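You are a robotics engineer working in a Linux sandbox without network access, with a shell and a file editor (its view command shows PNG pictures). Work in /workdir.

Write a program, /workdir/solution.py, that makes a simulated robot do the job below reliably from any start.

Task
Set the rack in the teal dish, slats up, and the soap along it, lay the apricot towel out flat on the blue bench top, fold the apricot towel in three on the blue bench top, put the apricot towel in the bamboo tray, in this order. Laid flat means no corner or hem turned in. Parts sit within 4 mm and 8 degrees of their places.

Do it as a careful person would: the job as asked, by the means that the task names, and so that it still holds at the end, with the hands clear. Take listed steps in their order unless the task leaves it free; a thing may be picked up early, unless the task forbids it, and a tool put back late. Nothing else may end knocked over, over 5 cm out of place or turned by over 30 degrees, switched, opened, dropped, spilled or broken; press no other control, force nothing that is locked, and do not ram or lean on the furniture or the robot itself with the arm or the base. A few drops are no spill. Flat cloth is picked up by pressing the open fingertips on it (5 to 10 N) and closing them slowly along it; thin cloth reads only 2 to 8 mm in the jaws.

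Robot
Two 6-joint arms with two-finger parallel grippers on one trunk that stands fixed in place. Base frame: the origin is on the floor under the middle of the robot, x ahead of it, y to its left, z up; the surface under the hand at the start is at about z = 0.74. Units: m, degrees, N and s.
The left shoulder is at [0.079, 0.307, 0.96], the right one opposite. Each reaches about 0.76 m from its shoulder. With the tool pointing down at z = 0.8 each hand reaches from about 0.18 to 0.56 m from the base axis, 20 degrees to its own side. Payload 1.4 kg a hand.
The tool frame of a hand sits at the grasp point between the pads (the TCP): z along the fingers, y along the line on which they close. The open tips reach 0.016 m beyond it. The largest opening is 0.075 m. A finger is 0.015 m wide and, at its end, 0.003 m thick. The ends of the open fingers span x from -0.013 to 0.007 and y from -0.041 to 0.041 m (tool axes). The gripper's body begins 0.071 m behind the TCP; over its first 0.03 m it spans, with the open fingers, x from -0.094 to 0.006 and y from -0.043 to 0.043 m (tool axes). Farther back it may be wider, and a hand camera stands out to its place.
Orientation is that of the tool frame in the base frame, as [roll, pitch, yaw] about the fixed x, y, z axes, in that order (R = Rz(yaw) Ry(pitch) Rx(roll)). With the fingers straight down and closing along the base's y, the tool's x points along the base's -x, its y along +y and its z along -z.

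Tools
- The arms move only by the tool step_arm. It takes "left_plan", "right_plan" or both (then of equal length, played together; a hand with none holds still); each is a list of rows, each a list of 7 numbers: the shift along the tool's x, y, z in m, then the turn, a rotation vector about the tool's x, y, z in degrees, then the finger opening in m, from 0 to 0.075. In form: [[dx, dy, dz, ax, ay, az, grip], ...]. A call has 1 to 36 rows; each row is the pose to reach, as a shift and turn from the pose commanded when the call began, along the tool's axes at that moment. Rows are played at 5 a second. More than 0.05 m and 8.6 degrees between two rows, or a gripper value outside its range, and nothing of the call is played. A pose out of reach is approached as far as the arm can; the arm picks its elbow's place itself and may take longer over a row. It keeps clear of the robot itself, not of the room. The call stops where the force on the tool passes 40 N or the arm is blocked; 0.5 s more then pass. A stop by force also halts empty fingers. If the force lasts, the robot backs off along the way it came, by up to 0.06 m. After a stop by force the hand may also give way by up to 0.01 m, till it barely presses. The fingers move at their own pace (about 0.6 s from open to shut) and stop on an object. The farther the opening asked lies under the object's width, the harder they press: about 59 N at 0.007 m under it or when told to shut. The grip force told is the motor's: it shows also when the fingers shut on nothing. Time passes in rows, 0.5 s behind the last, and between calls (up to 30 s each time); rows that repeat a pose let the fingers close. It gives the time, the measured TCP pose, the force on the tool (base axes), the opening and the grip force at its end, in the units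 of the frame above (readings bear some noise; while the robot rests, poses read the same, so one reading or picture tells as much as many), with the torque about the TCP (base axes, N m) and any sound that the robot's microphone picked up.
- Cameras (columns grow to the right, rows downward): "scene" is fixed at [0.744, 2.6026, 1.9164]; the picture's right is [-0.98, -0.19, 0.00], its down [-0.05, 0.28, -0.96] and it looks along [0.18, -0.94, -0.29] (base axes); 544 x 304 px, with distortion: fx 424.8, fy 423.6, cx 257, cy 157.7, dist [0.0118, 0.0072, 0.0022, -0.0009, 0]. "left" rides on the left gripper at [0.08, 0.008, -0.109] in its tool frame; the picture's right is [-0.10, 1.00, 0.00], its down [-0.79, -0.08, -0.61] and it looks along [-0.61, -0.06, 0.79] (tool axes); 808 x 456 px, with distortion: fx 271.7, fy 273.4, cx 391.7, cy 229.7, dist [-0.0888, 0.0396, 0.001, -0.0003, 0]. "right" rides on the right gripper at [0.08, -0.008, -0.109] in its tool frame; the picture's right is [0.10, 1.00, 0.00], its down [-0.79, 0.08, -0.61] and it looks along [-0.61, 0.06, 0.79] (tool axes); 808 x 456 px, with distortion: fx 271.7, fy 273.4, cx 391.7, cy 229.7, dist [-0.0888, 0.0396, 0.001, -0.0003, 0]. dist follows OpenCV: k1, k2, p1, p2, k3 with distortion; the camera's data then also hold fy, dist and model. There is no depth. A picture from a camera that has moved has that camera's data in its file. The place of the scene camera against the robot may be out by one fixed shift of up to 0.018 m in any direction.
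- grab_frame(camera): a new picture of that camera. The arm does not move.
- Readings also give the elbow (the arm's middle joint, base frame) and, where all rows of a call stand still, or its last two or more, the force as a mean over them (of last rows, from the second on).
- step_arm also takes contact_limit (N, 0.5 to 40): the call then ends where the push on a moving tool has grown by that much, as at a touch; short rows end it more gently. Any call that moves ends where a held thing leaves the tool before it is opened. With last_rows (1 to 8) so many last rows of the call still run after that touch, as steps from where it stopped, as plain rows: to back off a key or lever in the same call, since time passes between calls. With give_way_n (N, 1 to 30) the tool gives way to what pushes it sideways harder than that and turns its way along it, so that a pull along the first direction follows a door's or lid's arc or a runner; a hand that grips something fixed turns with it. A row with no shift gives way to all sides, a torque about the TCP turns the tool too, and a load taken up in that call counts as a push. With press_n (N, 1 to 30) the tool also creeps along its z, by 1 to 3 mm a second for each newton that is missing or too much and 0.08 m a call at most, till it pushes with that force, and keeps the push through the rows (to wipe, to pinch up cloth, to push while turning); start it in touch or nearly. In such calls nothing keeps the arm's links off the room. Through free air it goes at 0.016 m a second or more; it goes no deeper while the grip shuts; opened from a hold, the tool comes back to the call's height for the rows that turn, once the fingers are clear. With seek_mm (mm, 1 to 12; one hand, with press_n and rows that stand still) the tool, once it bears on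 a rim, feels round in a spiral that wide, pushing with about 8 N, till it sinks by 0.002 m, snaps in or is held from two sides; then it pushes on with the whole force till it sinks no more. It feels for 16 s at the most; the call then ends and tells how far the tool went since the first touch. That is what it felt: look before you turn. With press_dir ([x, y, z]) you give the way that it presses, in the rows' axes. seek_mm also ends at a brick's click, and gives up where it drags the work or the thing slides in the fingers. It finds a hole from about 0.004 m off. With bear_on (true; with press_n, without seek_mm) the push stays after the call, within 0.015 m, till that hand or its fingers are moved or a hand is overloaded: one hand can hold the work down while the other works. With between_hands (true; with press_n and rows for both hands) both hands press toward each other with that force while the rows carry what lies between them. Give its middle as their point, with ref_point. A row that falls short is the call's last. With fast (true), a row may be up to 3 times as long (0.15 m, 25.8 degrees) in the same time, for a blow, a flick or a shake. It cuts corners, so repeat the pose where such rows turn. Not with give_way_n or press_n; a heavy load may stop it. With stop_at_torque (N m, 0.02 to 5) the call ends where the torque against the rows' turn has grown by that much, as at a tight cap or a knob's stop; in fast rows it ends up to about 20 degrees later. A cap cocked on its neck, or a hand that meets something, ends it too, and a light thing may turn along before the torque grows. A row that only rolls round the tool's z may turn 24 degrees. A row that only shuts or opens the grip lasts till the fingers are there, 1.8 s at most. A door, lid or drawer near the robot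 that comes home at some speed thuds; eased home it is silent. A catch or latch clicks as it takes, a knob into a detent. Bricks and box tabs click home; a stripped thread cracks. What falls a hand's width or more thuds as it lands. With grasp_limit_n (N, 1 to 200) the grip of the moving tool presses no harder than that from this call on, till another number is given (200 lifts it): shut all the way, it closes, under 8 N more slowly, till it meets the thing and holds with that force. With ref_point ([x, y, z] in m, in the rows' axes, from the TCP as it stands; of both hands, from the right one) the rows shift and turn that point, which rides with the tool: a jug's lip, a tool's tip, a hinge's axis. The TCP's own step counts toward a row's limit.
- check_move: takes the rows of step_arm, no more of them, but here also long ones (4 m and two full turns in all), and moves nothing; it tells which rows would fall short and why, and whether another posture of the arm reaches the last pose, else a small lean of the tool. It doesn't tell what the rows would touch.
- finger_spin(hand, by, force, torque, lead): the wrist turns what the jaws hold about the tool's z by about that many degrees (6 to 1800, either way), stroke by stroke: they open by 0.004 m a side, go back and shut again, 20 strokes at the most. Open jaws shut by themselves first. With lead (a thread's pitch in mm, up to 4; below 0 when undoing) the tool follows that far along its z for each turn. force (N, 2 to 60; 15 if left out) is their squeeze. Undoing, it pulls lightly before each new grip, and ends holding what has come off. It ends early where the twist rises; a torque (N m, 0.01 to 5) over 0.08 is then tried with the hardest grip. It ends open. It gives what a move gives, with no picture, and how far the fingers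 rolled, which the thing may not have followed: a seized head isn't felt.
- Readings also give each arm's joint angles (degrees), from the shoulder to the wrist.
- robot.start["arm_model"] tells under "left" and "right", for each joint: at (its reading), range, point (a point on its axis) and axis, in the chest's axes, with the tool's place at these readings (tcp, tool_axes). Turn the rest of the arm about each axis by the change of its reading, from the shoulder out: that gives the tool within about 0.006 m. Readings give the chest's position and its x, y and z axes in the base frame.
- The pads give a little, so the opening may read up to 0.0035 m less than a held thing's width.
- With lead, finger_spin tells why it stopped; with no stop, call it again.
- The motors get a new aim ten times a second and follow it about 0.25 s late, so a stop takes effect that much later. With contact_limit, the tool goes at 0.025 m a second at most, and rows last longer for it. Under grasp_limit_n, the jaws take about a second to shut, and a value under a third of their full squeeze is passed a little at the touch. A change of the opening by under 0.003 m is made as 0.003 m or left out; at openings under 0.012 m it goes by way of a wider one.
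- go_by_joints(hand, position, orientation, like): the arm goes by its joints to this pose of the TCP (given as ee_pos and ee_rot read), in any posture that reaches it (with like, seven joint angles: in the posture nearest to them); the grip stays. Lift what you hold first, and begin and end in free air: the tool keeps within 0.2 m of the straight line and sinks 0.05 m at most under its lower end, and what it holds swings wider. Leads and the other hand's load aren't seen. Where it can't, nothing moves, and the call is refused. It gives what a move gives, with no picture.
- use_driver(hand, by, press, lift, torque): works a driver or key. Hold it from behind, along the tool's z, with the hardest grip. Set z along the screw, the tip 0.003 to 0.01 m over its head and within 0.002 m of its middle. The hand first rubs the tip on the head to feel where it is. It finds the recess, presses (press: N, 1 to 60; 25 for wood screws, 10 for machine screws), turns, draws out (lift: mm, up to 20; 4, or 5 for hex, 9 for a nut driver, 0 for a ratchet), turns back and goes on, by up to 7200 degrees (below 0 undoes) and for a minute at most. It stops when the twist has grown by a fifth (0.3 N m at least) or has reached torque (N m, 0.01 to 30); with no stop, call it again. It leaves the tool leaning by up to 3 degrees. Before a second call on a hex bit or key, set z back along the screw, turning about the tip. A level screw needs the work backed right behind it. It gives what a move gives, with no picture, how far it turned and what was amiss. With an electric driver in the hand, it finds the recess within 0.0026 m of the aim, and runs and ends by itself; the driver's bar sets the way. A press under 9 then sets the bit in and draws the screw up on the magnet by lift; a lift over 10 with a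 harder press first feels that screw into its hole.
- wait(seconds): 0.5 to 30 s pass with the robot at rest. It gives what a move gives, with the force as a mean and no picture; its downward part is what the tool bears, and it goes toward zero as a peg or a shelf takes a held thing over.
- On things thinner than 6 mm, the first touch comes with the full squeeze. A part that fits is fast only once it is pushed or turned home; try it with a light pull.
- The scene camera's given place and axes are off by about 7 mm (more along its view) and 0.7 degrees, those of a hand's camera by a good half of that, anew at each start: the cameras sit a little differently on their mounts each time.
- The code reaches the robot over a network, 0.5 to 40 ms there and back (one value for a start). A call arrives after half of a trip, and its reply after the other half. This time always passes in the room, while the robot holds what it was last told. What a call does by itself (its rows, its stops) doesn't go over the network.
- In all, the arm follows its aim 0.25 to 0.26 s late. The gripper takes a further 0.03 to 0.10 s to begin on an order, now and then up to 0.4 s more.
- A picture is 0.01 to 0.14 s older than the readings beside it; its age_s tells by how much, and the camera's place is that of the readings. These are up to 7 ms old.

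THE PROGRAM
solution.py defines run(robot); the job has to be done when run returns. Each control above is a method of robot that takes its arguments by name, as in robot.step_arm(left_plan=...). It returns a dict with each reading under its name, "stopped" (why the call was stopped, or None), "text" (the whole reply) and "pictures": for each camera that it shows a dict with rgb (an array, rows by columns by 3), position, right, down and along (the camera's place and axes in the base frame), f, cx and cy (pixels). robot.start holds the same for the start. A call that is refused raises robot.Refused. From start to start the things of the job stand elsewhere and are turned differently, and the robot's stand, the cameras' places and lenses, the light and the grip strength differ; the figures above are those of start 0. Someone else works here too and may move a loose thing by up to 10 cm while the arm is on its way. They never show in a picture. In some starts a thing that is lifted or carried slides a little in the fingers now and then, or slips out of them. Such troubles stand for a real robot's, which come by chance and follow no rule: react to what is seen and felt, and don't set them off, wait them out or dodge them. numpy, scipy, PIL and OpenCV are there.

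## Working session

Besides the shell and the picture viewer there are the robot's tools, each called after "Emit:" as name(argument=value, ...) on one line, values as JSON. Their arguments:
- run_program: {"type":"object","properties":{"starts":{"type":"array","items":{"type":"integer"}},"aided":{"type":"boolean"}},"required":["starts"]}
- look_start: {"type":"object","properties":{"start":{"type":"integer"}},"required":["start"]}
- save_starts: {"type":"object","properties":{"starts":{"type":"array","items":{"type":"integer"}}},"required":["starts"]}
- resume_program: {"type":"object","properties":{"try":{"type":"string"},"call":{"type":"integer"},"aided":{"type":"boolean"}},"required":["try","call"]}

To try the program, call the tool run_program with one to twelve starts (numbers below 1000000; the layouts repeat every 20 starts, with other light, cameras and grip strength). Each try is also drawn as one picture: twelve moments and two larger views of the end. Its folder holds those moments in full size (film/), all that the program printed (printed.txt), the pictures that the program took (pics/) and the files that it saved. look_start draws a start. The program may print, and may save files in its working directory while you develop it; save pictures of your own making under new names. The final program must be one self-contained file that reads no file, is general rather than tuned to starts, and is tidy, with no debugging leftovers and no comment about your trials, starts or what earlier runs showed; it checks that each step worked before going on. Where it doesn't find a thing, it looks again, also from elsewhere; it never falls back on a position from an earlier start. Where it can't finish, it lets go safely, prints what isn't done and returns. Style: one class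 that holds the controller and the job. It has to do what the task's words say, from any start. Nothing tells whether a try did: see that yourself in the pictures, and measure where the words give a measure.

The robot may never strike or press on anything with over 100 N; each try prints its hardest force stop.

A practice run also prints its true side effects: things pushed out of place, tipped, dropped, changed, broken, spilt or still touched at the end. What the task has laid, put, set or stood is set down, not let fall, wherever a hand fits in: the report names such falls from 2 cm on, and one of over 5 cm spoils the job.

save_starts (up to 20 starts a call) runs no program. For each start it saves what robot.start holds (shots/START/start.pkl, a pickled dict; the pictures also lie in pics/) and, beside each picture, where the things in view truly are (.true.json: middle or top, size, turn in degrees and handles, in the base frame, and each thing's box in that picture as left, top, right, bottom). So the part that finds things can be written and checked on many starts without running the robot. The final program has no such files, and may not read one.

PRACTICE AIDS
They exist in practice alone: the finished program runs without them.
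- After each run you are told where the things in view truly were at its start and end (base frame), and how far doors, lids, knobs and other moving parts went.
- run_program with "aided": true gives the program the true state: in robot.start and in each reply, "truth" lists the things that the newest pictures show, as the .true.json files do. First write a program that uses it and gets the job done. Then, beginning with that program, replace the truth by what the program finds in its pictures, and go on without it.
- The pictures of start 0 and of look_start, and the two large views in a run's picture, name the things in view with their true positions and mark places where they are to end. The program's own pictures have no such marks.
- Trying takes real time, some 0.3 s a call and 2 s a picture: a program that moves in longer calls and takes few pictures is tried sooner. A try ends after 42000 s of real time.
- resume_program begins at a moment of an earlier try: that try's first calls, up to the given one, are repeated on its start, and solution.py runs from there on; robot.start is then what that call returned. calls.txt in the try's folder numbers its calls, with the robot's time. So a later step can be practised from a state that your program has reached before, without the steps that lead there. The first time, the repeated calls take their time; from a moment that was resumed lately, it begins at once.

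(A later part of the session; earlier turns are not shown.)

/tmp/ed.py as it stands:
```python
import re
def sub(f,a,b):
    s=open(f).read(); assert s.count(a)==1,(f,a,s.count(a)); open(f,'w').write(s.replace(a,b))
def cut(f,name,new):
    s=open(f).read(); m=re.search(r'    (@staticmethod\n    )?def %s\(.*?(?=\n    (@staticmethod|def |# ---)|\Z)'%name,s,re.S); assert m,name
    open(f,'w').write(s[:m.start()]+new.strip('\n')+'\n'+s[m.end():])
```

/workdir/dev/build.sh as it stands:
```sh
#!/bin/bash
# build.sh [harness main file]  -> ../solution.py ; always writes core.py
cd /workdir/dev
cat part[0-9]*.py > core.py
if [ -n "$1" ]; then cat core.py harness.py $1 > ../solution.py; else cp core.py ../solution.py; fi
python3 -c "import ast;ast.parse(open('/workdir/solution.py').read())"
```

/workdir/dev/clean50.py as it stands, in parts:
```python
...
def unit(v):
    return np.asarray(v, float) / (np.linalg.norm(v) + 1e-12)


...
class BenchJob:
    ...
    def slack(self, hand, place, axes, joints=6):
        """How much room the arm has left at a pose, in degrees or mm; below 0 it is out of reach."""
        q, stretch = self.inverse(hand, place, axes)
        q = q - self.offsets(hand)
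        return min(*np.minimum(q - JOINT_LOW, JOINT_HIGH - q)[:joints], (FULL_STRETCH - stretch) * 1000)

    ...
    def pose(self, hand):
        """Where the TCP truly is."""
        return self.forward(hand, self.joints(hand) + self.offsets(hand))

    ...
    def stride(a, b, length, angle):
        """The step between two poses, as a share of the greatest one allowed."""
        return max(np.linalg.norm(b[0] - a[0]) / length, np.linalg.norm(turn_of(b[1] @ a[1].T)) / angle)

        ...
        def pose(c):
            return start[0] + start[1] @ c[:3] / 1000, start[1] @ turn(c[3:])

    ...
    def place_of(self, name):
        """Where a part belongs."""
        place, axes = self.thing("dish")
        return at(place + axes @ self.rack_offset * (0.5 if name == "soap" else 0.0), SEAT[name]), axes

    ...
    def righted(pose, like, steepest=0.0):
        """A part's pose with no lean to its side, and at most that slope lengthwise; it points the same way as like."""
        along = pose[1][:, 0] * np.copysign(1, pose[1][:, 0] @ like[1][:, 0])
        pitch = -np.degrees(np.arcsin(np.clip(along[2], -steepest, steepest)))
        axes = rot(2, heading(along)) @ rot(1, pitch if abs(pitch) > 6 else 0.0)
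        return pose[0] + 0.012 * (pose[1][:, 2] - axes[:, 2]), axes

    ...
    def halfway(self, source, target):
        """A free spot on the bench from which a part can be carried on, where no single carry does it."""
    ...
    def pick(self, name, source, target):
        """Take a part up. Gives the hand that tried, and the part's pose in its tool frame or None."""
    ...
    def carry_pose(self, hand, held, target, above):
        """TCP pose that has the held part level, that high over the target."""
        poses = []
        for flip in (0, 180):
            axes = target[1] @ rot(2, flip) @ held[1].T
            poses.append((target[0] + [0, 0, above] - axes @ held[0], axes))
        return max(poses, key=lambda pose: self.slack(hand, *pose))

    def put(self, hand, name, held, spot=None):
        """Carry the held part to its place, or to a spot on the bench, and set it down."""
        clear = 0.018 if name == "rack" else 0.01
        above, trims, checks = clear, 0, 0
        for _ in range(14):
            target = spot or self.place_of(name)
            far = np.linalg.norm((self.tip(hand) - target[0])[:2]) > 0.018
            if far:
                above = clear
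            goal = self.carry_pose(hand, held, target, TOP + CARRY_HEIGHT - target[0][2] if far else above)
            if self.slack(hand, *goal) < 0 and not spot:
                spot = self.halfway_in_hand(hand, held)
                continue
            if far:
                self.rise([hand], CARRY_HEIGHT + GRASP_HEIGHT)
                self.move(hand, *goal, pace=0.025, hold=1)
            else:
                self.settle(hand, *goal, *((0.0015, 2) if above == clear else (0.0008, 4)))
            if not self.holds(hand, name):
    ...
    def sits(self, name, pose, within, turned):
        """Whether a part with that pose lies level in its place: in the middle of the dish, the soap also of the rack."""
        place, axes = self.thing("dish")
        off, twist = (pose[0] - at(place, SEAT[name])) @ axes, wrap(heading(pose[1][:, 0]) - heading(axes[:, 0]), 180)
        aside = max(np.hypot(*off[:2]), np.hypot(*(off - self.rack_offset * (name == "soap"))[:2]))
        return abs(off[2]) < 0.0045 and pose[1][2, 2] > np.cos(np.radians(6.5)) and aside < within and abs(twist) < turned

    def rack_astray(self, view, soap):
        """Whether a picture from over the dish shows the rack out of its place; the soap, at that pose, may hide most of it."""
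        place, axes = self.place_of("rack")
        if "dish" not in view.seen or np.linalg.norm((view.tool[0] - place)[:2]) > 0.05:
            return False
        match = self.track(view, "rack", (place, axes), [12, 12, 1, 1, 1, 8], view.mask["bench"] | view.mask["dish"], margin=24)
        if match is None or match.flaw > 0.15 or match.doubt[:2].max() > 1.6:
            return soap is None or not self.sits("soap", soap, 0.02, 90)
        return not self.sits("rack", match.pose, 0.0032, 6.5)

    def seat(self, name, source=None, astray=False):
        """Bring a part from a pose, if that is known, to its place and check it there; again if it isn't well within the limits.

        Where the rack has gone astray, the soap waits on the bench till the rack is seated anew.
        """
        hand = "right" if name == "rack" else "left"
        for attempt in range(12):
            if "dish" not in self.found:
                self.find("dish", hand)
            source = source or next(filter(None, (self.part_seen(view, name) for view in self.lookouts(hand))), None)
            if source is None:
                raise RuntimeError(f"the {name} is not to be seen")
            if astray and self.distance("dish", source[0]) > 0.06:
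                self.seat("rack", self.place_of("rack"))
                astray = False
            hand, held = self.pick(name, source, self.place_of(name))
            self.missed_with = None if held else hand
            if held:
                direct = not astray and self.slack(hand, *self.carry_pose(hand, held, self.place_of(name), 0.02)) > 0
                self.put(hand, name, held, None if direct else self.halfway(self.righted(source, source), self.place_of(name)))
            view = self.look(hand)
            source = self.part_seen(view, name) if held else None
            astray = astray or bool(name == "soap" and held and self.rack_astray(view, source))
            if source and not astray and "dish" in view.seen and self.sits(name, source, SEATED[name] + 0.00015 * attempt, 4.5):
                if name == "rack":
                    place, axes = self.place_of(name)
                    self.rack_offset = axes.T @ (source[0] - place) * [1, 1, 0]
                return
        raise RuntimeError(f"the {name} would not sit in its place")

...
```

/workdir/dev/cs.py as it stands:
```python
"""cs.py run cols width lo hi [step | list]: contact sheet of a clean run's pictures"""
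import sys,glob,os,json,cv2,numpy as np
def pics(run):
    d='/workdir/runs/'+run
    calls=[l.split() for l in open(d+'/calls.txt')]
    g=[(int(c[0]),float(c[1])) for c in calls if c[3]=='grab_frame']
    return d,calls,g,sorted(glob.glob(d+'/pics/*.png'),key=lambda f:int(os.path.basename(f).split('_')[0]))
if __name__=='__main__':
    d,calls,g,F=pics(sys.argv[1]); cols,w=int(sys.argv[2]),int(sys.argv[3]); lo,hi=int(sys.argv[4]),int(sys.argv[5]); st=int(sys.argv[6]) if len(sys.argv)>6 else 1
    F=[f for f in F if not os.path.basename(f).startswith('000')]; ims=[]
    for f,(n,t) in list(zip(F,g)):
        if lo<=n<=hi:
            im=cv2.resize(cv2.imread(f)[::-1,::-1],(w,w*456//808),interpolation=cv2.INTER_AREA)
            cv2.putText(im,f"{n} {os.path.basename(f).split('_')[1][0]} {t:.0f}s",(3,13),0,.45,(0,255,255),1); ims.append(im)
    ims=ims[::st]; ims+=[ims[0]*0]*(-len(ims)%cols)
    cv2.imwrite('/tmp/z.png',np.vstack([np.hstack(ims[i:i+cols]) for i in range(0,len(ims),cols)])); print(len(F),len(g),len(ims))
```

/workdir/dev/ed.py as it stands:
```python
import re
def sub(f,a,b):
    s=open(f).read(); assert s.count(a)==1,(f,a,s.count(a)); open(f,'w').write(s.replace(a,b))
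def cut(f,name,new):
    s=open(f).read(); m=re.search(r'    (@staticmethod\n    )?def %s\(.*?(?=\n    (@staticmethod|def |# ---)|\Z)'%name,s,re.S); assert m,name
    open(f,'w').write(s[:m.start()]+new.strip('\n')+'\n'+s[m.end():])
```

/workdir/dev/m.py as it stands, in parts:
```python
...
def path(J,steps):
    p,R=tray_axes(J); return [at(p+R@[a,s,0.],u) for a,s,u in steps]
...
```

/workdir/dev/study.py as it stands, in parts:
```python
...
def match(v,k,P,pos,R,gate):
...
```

```bash
cd /workdir/dev; export PYTHONPATH=$PYTHONPATH:.:/tmp; grep -n "def seat" -A32 part3_parts.py | grep -n "note" ; python3 - <<'E'
from ed import *
f='part3_parts.py'
sub(f,'''        """TCP pose that has the held part level, that high over the target."""''','''        """TCP pose that has the held part level, that high over the target; a hand that is nearly there isn't turned round."""''')
sub(f,'''        return max(poses, key=lambda pose: self.slack(hand, *pose))''','''        return max(poses, key=lambda pose: self.slack(hand, *pose) + 25 * (self.stride(self.pose(hand), pose, 0.06, 30) < 1))''')
sub(f,'''            if self.slack(hand, *goal) < 0 and not spot:''','''            if self.slack(hand, *goal) < (-8 if spot else 0):''')
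sub(f,'''    def rack_astray(self, view, soap):
        """Whether a picture from over the dish shows the rack out of its place; the soap, at that pose, may hide most of it."""''','''    def rack_astray(self, view, soap, within=0.0032):
        """Whether a picture from over the dish shows the rack out of its place; the soap, at that pose, may hide most of it."""''')
sub(f,'''        return not self.sits("rack", match.pose, 0.0032, 6.5)''','''        nearer = unit((view.place - place) * [1, 1, 0])  # with its far end hidden, the rack seems a little nearer than it is
        seeming = np.clip((match.pose[0] - place) @ nearer, 0.0, 0.0013)
        return not self.sits("rack", (match.pose[0] - seeming * nearer, match.pose[1]), within, 6.5)''')
sub(f,'''            hand, held = self.pick(name, source, self.place_of(name))
''','''            spot = self.halfway(self.righted(source, source), self.place_of(name)) if astray else None
            hand, held = self.pick(name, source, spot or self.place_of(name))
''')
sub(f,'''                direct = not astray and self.slack(hand, *self.carry_pose(hand, held, self.place_of(name), 0.02)) > 0
                self.put(hand, name, held, None if direct else self.halfway(self.righted(source, source), self.place_of(name)))''','''                if not spot and self.slack(hand, *self.carry_pose(hand, held, self.place_of(name), 0.02)) <= 0:
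                    spot = self.halfway(self.righted(source, source), self.place_of(name))
                self.put(hand, name, held, spot)''')
sub(f,'''self.rack_astray(view, source))''','''self.rack_astray(view, source, 0.0032 + 0.0001 * attempt))''')
E
./build.sh; cp clean50.py ../solution.py; grep -n "def seat" -A32 part3_parts.py | tail -22; python3 - <<'E'
import sys; sys.argv=['x']
from cs import *
ims=[]
for run,lo,hi in (('052_start556',413,436),('052_start558',605,627),('052_start567',611,642),('050_start544',295,321)):
    d,calls,g,F=pics(run); F=[f for f in F if not os.path.basename(f).startswith('000')]; row=[]
    for f,(n,t) in zip(F,g):
        if lo<=n<=hi:
            im=cv2.resize(cv2.imread(f)[::-1,::-1],(380,214),interpolation=cv2.INTER_AREA); cv2.putText(im,f"{run[-3:]} {n} {t:.0f}s",(3,13),0,.45,(0,255,255),1); row.append(im)
    print(run,len(row)); row=row[:1]+row[2:]; row=(row+[row[0]*0]*5)[:5]; ims.append(np.hstack(row))
cv2.imwrite('/tmp/z.png',np.vstack(ims))
E
```

```text
303-                raise RuntimeError(f"the {name} is not to be seen")
304-            if astray and self.distance("dish", source[0]) > 0.06:
305-                self.seat("rack", self.place_of("rack"))
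306-                astray = False
307-            spot = self.halfway(self.righted(source, source), self.place_of(name)) if astray else None
308-            hand, held = self.pick(name, source, spot or self.place_of(name))
309-            self.missed_with = None if held else hand
310-            if held:
311-                if not spot and self.slack(hand, *self.carry_pose(hand, held, self.place_of(name), 0.02)) <= 0:
312-                    spot = self.halfway(self.righted(source, source), self.place_of(name))
313-                self.put(hand, name, held, spot)
314-            view = self.look(hand)
315-            source = self.part_seen(view, name) if held else None
316-            astray = astray or bool(name == "soap" and held and self.rack_astray(view, source, 0.0032 + 0.0001 * attempt))
317-            if source and not astray and "dish" in view.seen and self.sits(name, source, SEATED[name] + 0.00015 * attempt, 4.5):
318-                if name == "rack":
319-                    place, axes = self.place_of(name)
320-                    self.rack_offset = axes.T @ (source[0] - place) * [1, 1, 0]
321-                return
322-        raise RuntimeError(f"the {name} would not sit in its place")
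323-
324-    def check_parts(self):
052_start556 8
052_start558 8
052_start567 12
050_start544 9
```

View /tmp/z.png

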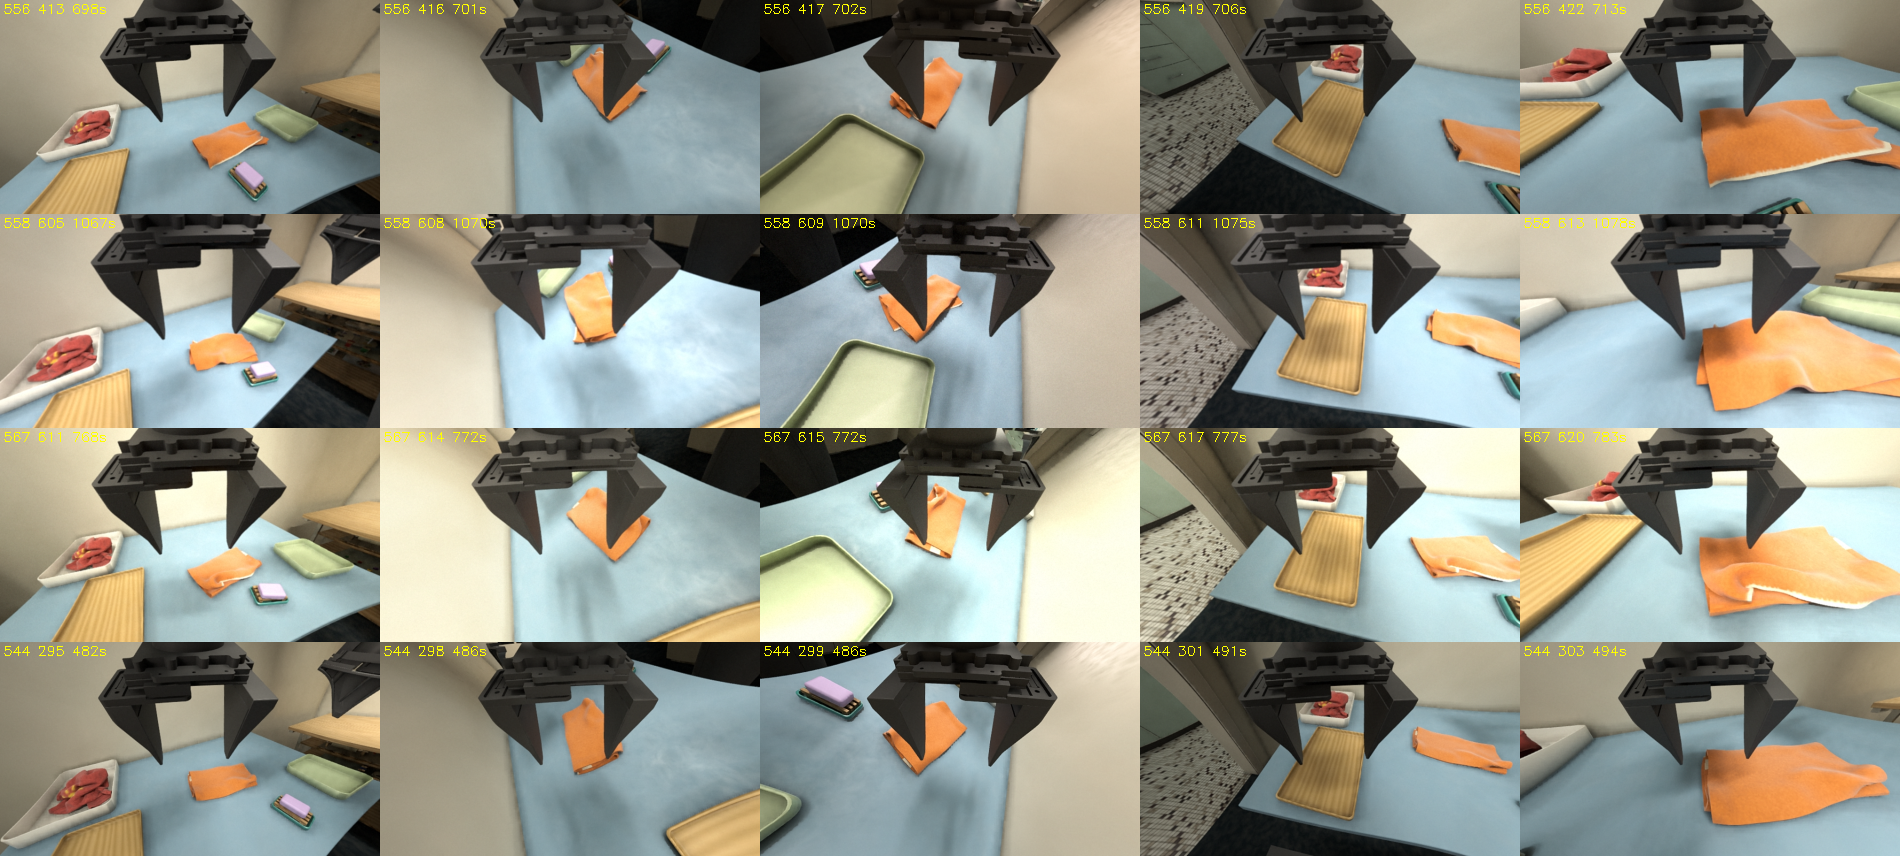

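```bash
cd /workdir/dev; export PYTHONPATH=$PYTHONPATH:.:/tmp; python3 - <<'E'
import sys; sys.argv=['x']
from cs import *
ims=[]
for run,lo,hi in (('052_start556',414,440),('052_start558',606,630),('052_start559',260,284)):
    d,calls,g,F=pics(run); F=[f for f in F if not os.path.basename(f).startswith('000')]; row=[]
    for f,(n,t) in zip(F,g):
        if lo<=n<=hi:
            im=cv2.resize(cv2.imread(f)[::-1,::-1],(480,270),interpolation=cv2.INTER_AREA); cv2.putText(im,f"{run[-3:]} {n} {t:.0f}s",(3,13),0,.45,(0,255,255),1); row.append(im)
    print(run,len(row)); row=row[:1]+row[5:]; row=(row+[row[0]*0]*5)[:4]; ims.append(np.hstack(row))
cv2.imwrite('/tmp/z.png',np.vstack(ims))
E
```

```text
052_start556 9
052_start558 9
052_start559 9
```

View /tmp/z.png

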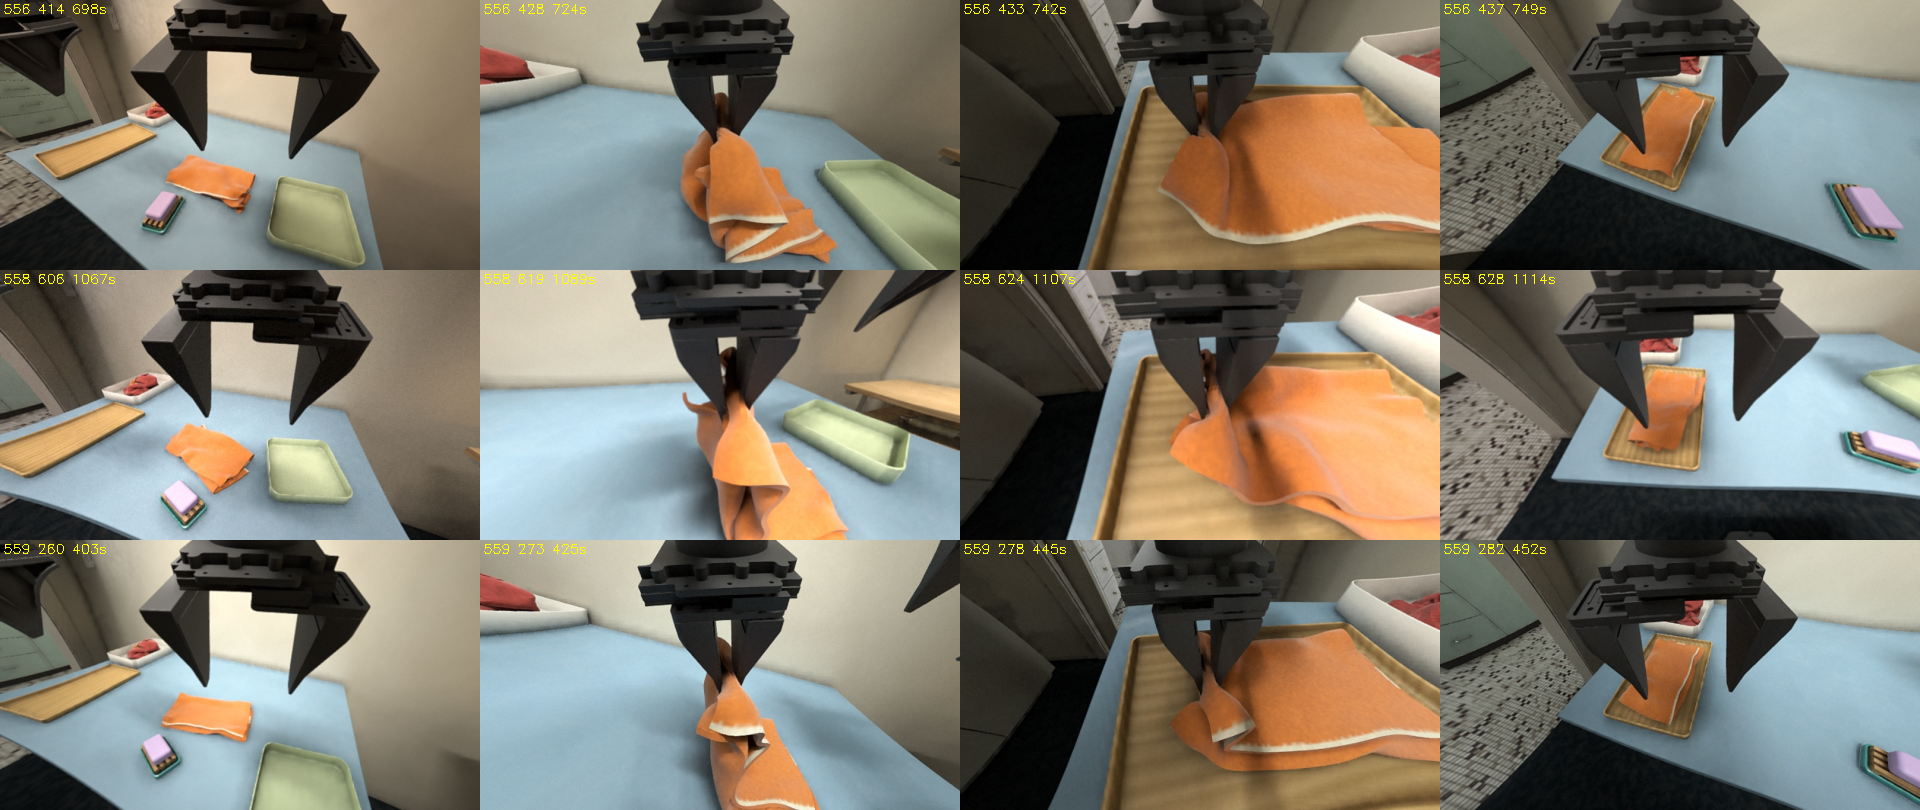

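```bash
cd /workdir; ls; ls dev; cmp solution.py dev/clean50.py && echo same; ls runs | tail -15
```

```text
dev
pics
runs
shots
solution.py
start0
__pycache__
build.sh
clean.sh
clean42.py
clean45.py
clean50.py
common.py
core.py
cs.py
dry.py
ed.py
ev.sh
full.py
g_common.py
guard.npy
guard.py
harness.py
kin.py
lab.py
last.sh
lay.py
lay_common.py
lay_main.py
lg.sh
m.py
m_drop.py
m_fric.py
m_g1.py
m_parts.py
old
old21
old28
old30
old35
old36
old40
old42
old44
old45
old50
old_air_cloth.txt
overlay.py
part0_head.py
part1_motion.py
part2_vision.py
part3_parts.py
part4_cloth.py
part5_clothsight.py
part6_spread.py
part7_fold.py
part8_job.py
part9_tail.py
relook.py
replay0.py
replay1.py
rp.py
sh.py
shapefit.py
sheet.py
study.py
study2.py
study3.py
tl.py
same
050_start552
050_start554
050_start557
052_start545
052_start548
052_start549
052_start553
052_start555
052_start556
052_start558
052_start559
052_start560
052_start563
052_start567
052_start571
```

```bash
cd /workdir/dev; cat part7_fold.py; cat part8_job.py; cat part9_tail.py
```

```text
    # ------------------------------------------------------------------ folding

    def end_corners(self, towel, hand, pull=0.0):
        """The near and the far corner of the flat towel's end on a hand's side, once the near one is pulled toward the robot."""
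        swing = rot(2, SIDE[hand] * np.degrees(pull / 0.65))
        near, far = (towel.corners[i, SIDE[hand]] for i in (-1, 1))
        return [(near - pull * towel.ahead + swing @ (place - near), heading(swing @ (-i * towel.ahead - SIDE[hand] * towel.across)), 0.1)
                for place, i in ((near, -1), (far, 1))]

    def pull_for(self, towel, hand):
        """How far an end has to be pulled by the other hand till the hand on its side reaches its far corner; None if it can't."""
        hem = heading(towel.ahead)
        for pull in np.arange(0.0, 0.115, 0.01):
            near, far = self.end_corners(towel, hand, pull)
            if not self.corner_pose(OTHER[hand], near, hem):
                return None
            if self.corner_pose(hand, far, hem):
                return pull
        return None

    def pull_corner(self, hand, point):
        """Draw a held corner to a point, as low as can be with the wrist out of the other arm's way."""
        poses = ((at(point, height), facing(yaw * SIDE[hand], tilt))
                 for height in (0.02, 0.035, 0.05, 0.065, 0.08) for tilt in (48, 42) for yaw in (-40, -30, -50, -70))
        tip, axes = next((pose for pose in poses if self.can_be(hand, pose[0] - pose[1] @ TIP, pose[1])), (point, self.pose(hand)[1]))
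        self.rise([hand], tip[2] - TOP)
        self.move(hand, tip - axes @ TIP, axes, pace=0.012, hold=1)

    def take_end(self, towel):
        """Pinch up both corners of one end of the flat towel; gives the hand that has the far one, or None."""
        pulls = {hand: self.pull_for(towel, hand) for hand in HANDS}
        hand = min((hand for hand in HANDS if pulls[hand] is not None), key=pulls.get, default=None)
        self.note("pulls", pulls)
        if hand is None:
            return None
        puller, hem = OTHER[hand], heading(towel.ahead)
        near, far = self.end_corners(towel, hand)[0], self.end_corners(towel, hand, pulls[hand])[1]
        self.move(hand, *self.air_pose(hand, at(far[0] - 0.13 * towel.ahead + 0.14 * SIDE[hand] * towel.across, 0.19), 18), OPEN)
        if not self.take_corner(puller, [near], near[0], 0.01, hem):
            return None
        start, error = self.tip(puller), np.zeros(3)
        for pull in max(0.0, pulls[hand] - 0.02) + np.arange(0.0, 0.05, 0.015):
            self.pull_corner(puller, start - pull * towel.ahead)
            place, inward, leg = self.end_corners(towel, hand, pull + 0.015)[1]
            far = place + error, inward, leg
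            seen = self.same_corner(self.corners_in(self.chart([self.look(hand)])), far, 0.05)
            self.note("corners", [seen] if seen else [])
            far = seen or far
            error = far[0] - place
            if self.corner_pose(hand, (far[0] + 0.004 * towel.ahead, *far[1:]), hem):
                break
        if self.has_cloth(puller) and self.take_corner(hand, [far], far[0], 0.01, hem):
            return hand
        self.let_go([puller])
        return None

    def lead_end(self, hand, half, legs):
        """Lead the end that the hands hold, one hand by its far corner, along legs (points, skew, speed); tells whether both hold on."""
        for middles, skew, speed in legs:
            attitudes = {h: self.edge_attitude(h, middles[-1] + half * SIDE[h] * rot(2, skew)[:, 1], skew) for h in HANDS}
            if abs(skew) > 60:
                attitudes[OTHER[hand]] = 50, 10 * SIDE[hand], 0  # keeps the wrist that reaches across from the other arm
            if not self.lead_edge(middles, attitudes, speed, half, skew):
                return False
            self.note("stroke")
        return True

    def fold(self, towel):
        """Lift the flat towel by one end and lower it to and fro, so that it lies in three layers; gives its measures, or None.

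        The second and the third layer are steered over where the first one is seen to have landed.
        """
        hand = self.take_end(towel)
        if hand is None:
            return None
        side, half = SIDE[hand], min(self.apart() / 2 + 0.004, TOWEL[1] / 2 - 0.02)
        start, skew = (self.tip("left") + self.tip("right")) / 2, -15.0 * side
        stack = self.free_spot((TOWEL[0] / 3 + 0.02, TOWEL[1] + 0.02), skew, (0.56, -0.02 * side))
        ahead, aside = rot(2, skew)[:, 0], side * rot(2, skew)[:, 1]
        peeled, over = at(start + [0.02, -0.1 * side, 0.0], 0.28), stack + 0.017 * aside  # the free end hangs toward the near corner
        self.note("end", round(half, 3), stack)
        if not self.lead_end(hand, half, (
                ([at(start, 0.07), at(start + [0.015, -0.025 * side, 0.0], 0.11)], -84 * side, 0.11),
                ([peeled], -65 * side, 0.13),
                ([at((peeled + stack) / 2, 0.43)], -45 * side, 0.13),
                ([at(over + 0.02 * ahead, 0.48)], skew, 0.11),
                ([at(over + 0.06 * ahead, 0.455)], skew, 0.08),
                ([at(over + 0.06 * ahead, 0.435), at((over + stack) / 2 - 0.078 * ahead, 0.315)], skew, 0.09))):
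            return None
        expected = stack + 0.015 * ahead + TOWEL[1] / 2 * aside
        edge = self.edge_near(self.chart([self.look(OTHER[hand])]), expected, aside)
        self.note("first", stack, ahead, aside, None if edge is None else (edge - expected) @ aside)
        if edge is not None:
            stack = stack + edge - expected
        if not self.lead_end(hand, half, (([at(stack + 0.067 * ahead, 0.165)], skew, 0.09),
                                          ([at(stack - 0.05 * ahead, 0.045), at(stack - 0.062 * ahead, 0.028)], skew, 0.09))):
            return None
        self.let_go(HANDS, 0.035)
        self.note("stroke")
        towel = self.inspect(stack, TOWEL[0] / 3, 0.012)
        return towel if self.is_folded(towel) else None

    def is_folded(self, towel, margin=0.035):
        """Whether the towel's outline is a neat rectangle of its width by a third of its length; the later, the less strictly."""
        if towel is None:
            return False
        short, long = sorted((towel.span, towel.depth))
        margin += 0.02 * (self.reading["time_s"] / PATIENCE) ** 2
        return abs(short - TOWEL[0] / 3) < 0.04 and abs(long - TOWEL[1]) < margin and towel.area > 0.85 * short * long

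    # ------------------------------------------------------------------ into the tray

    def carry_stack(self, points, yaw, speed=0.1):
        """Lead the left hand with the folded towel along points; tells whether it holds on."""
        roll = np.clip(yaw - heading(points[-1] - SHOULDER["left"]), -104, 104)
        self.sweep({"left": points}, {"left": (0, roll, 0)}, speed)
        return self.has_cloth("left")

    def take_stack(self, towel, inset):
        """Pinch the folded towel that far from its left end and lift it there; gives the hand's yaw if all layers came along.

        The hand leans, so that the outer finger stands on the bench and sweeps up the lowest layer too.
        """
        hand, end = "left", towel.middle + towel.across * towel.span / 2
        pose = self.pinch_pose(hand, end - inset * towel.across, heading(towel.across))
        self.make_room(OTHER[hand])
        end = pose and self.edge_near(self.hover(hand, pose[0] + [0, 0, 0.02], pose[1]), end, towel.across)
        pose = None if end is None else self.pinch_pose(hand, end - inset * towel.across, heading(towel.across))
        if pose is None:
            return None
        axes = turn(-11 * towel.ahead) @ pose[1]
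        place = end - inset * towel.across - axes @ TIP
        if self.pinch(hand, place, axes, 0.07, 9, 0.03, -0.02 * towel.across) and self.width(hand) > 0.006:
            start, yaw = self.tip(hand), wrap(heading(pose[1][:, 1]) - 90)
            self.carry_stack([at(start, 0.05), at(start - 0.08 * towel.across, 0.135)], yaw)
            chart = self.chart([self.look(hand)])
            spots = [end - i * towel.across + j * towel.ahead for i in (0.025, 0.035, 0.045) for j in np.arange(0.0, 0.06, 0.01)]
            self.note("stack", inset, self.width(hand), self.cells(chart, chart.cloth, spots).mean().round(2))
            if self.cells(chart, chart.cloth, spots).mean() < 0.4 and self.has_cloth(hand):
                return yaw
            self.carry_stack([at(start, 0.04), at(start, 0.02)], yaw)
        self.note("thin", inset, self.width(hand))
        self.let_go([hand], 0.04)
        return None

    def put_in_tray(self, towel):
        """Carry the folded towel by one end and lay it in the tray; tells whether it lies there."""
        hand = "left"
        self.views_of({hand: self.thing("tray")[0]}, 0.17, 0.22, 5)
        for inset in (0.03, 0.026, 0.03, 0.026):
            yaw = self.take_stack(towel, inset)
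            if yaw is not None:
                break
            towel = self.inspect(towel.middle, TOWEL[0] / 3, 0.012)
            if not self.is_folded(towel, 0.04):
                return False
        else:
            return False
        held = self.carry_stack([at(self.tip(hand) - 0.02 * towel.across, 0.33)], yaw) and self.lay_in_tray(towel, yaw)
        self.let_go([hand], 0.04)
        return held and self.in_tray()

    def lay_in_tray(self, towel, yaw):
        """Lower the hanging stack into the tray, and once more if its free end lands aside; tells whether the hand holds on.

        The free end touches down at the far rim while the hand comes back, so that its corners trail and aren't turned in.
        """
        place, axes = self.thing("tray")
        axes = rot(2, wrap(heading(axes[:, 0]), 180))
        turned = yaw + heading(axes[:, 0]) + 90 - heading(towel.ahead)
        steps = np.array([(0.185, 0.32), (0.185, 0.275), (0.13, 0.24), (0.06, 0.19), (-0.015, 0.13), (-0.07, 0.07), (-0.088, 0.04),
                          (-0.088, 0.022)])
        asides, back = np.array([0.007, 0.018]), []
        for _ in range(3):
            lower = [at(place + axes @ [ahead, np.interp(ahead, (-0.07, 0.075), asides), 0.0], up) for ahead, up in steps]
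            legs = (back + lower[:1], 0.1), (lower[1:-2], 0.08), (lower[-2:], 0.08)
            if not all(self.carry_stack(points, turned, speed) for points, speed in legs):
                return False
            expected = place + axes @ [0.065, towel.depth / 2 + 0.007, 0.0]
            edge = self.edge_near(self.chart([self.look("left")], 0.016), expected, axes[:, 1], on_bench=False)
            stray = 0.0 if edge is None else (edge - expected) @ axes[:, 1]
            self.note("down", edge is not None, round(stray, 4), asides)
            if abs(stray) < 0.026:
                break
            asides, back = asides + np.sign(stray) * np.array([0.005, -0.025]), lower[:1:-1]
        return True

    def in_tray(self):
        """Whether the towel lies folded inside the tray."""
        place = self.thing("tray")[0]
        views = [view for back, aside in ((0.2, -0.04), (0.19, 0.05), (0.06, 0.0))
                 for view in self.views_of({"left": place + [0, aside, 0]}, back, 0.23, 0)]
        towel = self.measure(self.chart(views, 0.018))
        self.note("inspect", towel)
        return self.is_folded(towel, 0.042) and all(self.distance("tray", c) < 0.008 for c in towel.corners.values())

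    # ------------------------------------------------------------------ the job

    def towel_job(self):
        """Lay the towel out, fold it and put it in the tray; from the start again if it comes apart."""
        if "tray" not in self.found:
            self.find("tray", "left")
        while self.steps_done < 5:
            self.steps_done = 2
            towel = self.spread_out()
            self.steps_done = 3
            self.check_parts()
            towel = self.fold(towel)
            if towel:
                self.steps_done = 4
                self.steps_done += self.put_in_tray(towel)

    def let_go_safely(self):
        """Set down whatever the hands hold."""
        if all(self.hold.values()):
            self.hand_over("left")
        for hand in HANDS:
            if self.hold[hand]:
                self.set_down(hand)
            elif self.grip[hand] == 0.0:
                self.lower_part(hand)
                self.set_grip([hand], OPEN, 3)

    def run(self):
        try:
            self.survey()
            for name in ("rack", "soap"):
                self.seat(name, self.thing(name) if name in self.found else None)
                self.steps_done += 1
            self.towel_job()
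            self.check_parts()
        except (RuntimeError, self.robot.Refused) as trouble:
            print(f"Stopped: {trouble}. Not done: {', '.join(STEPS[self.steps_done:] or STEPS[1:2])}.")
            self.let_go_safely()
        self.park(HANDS)


def run(robot):
    BenchJob(robot).run()
```

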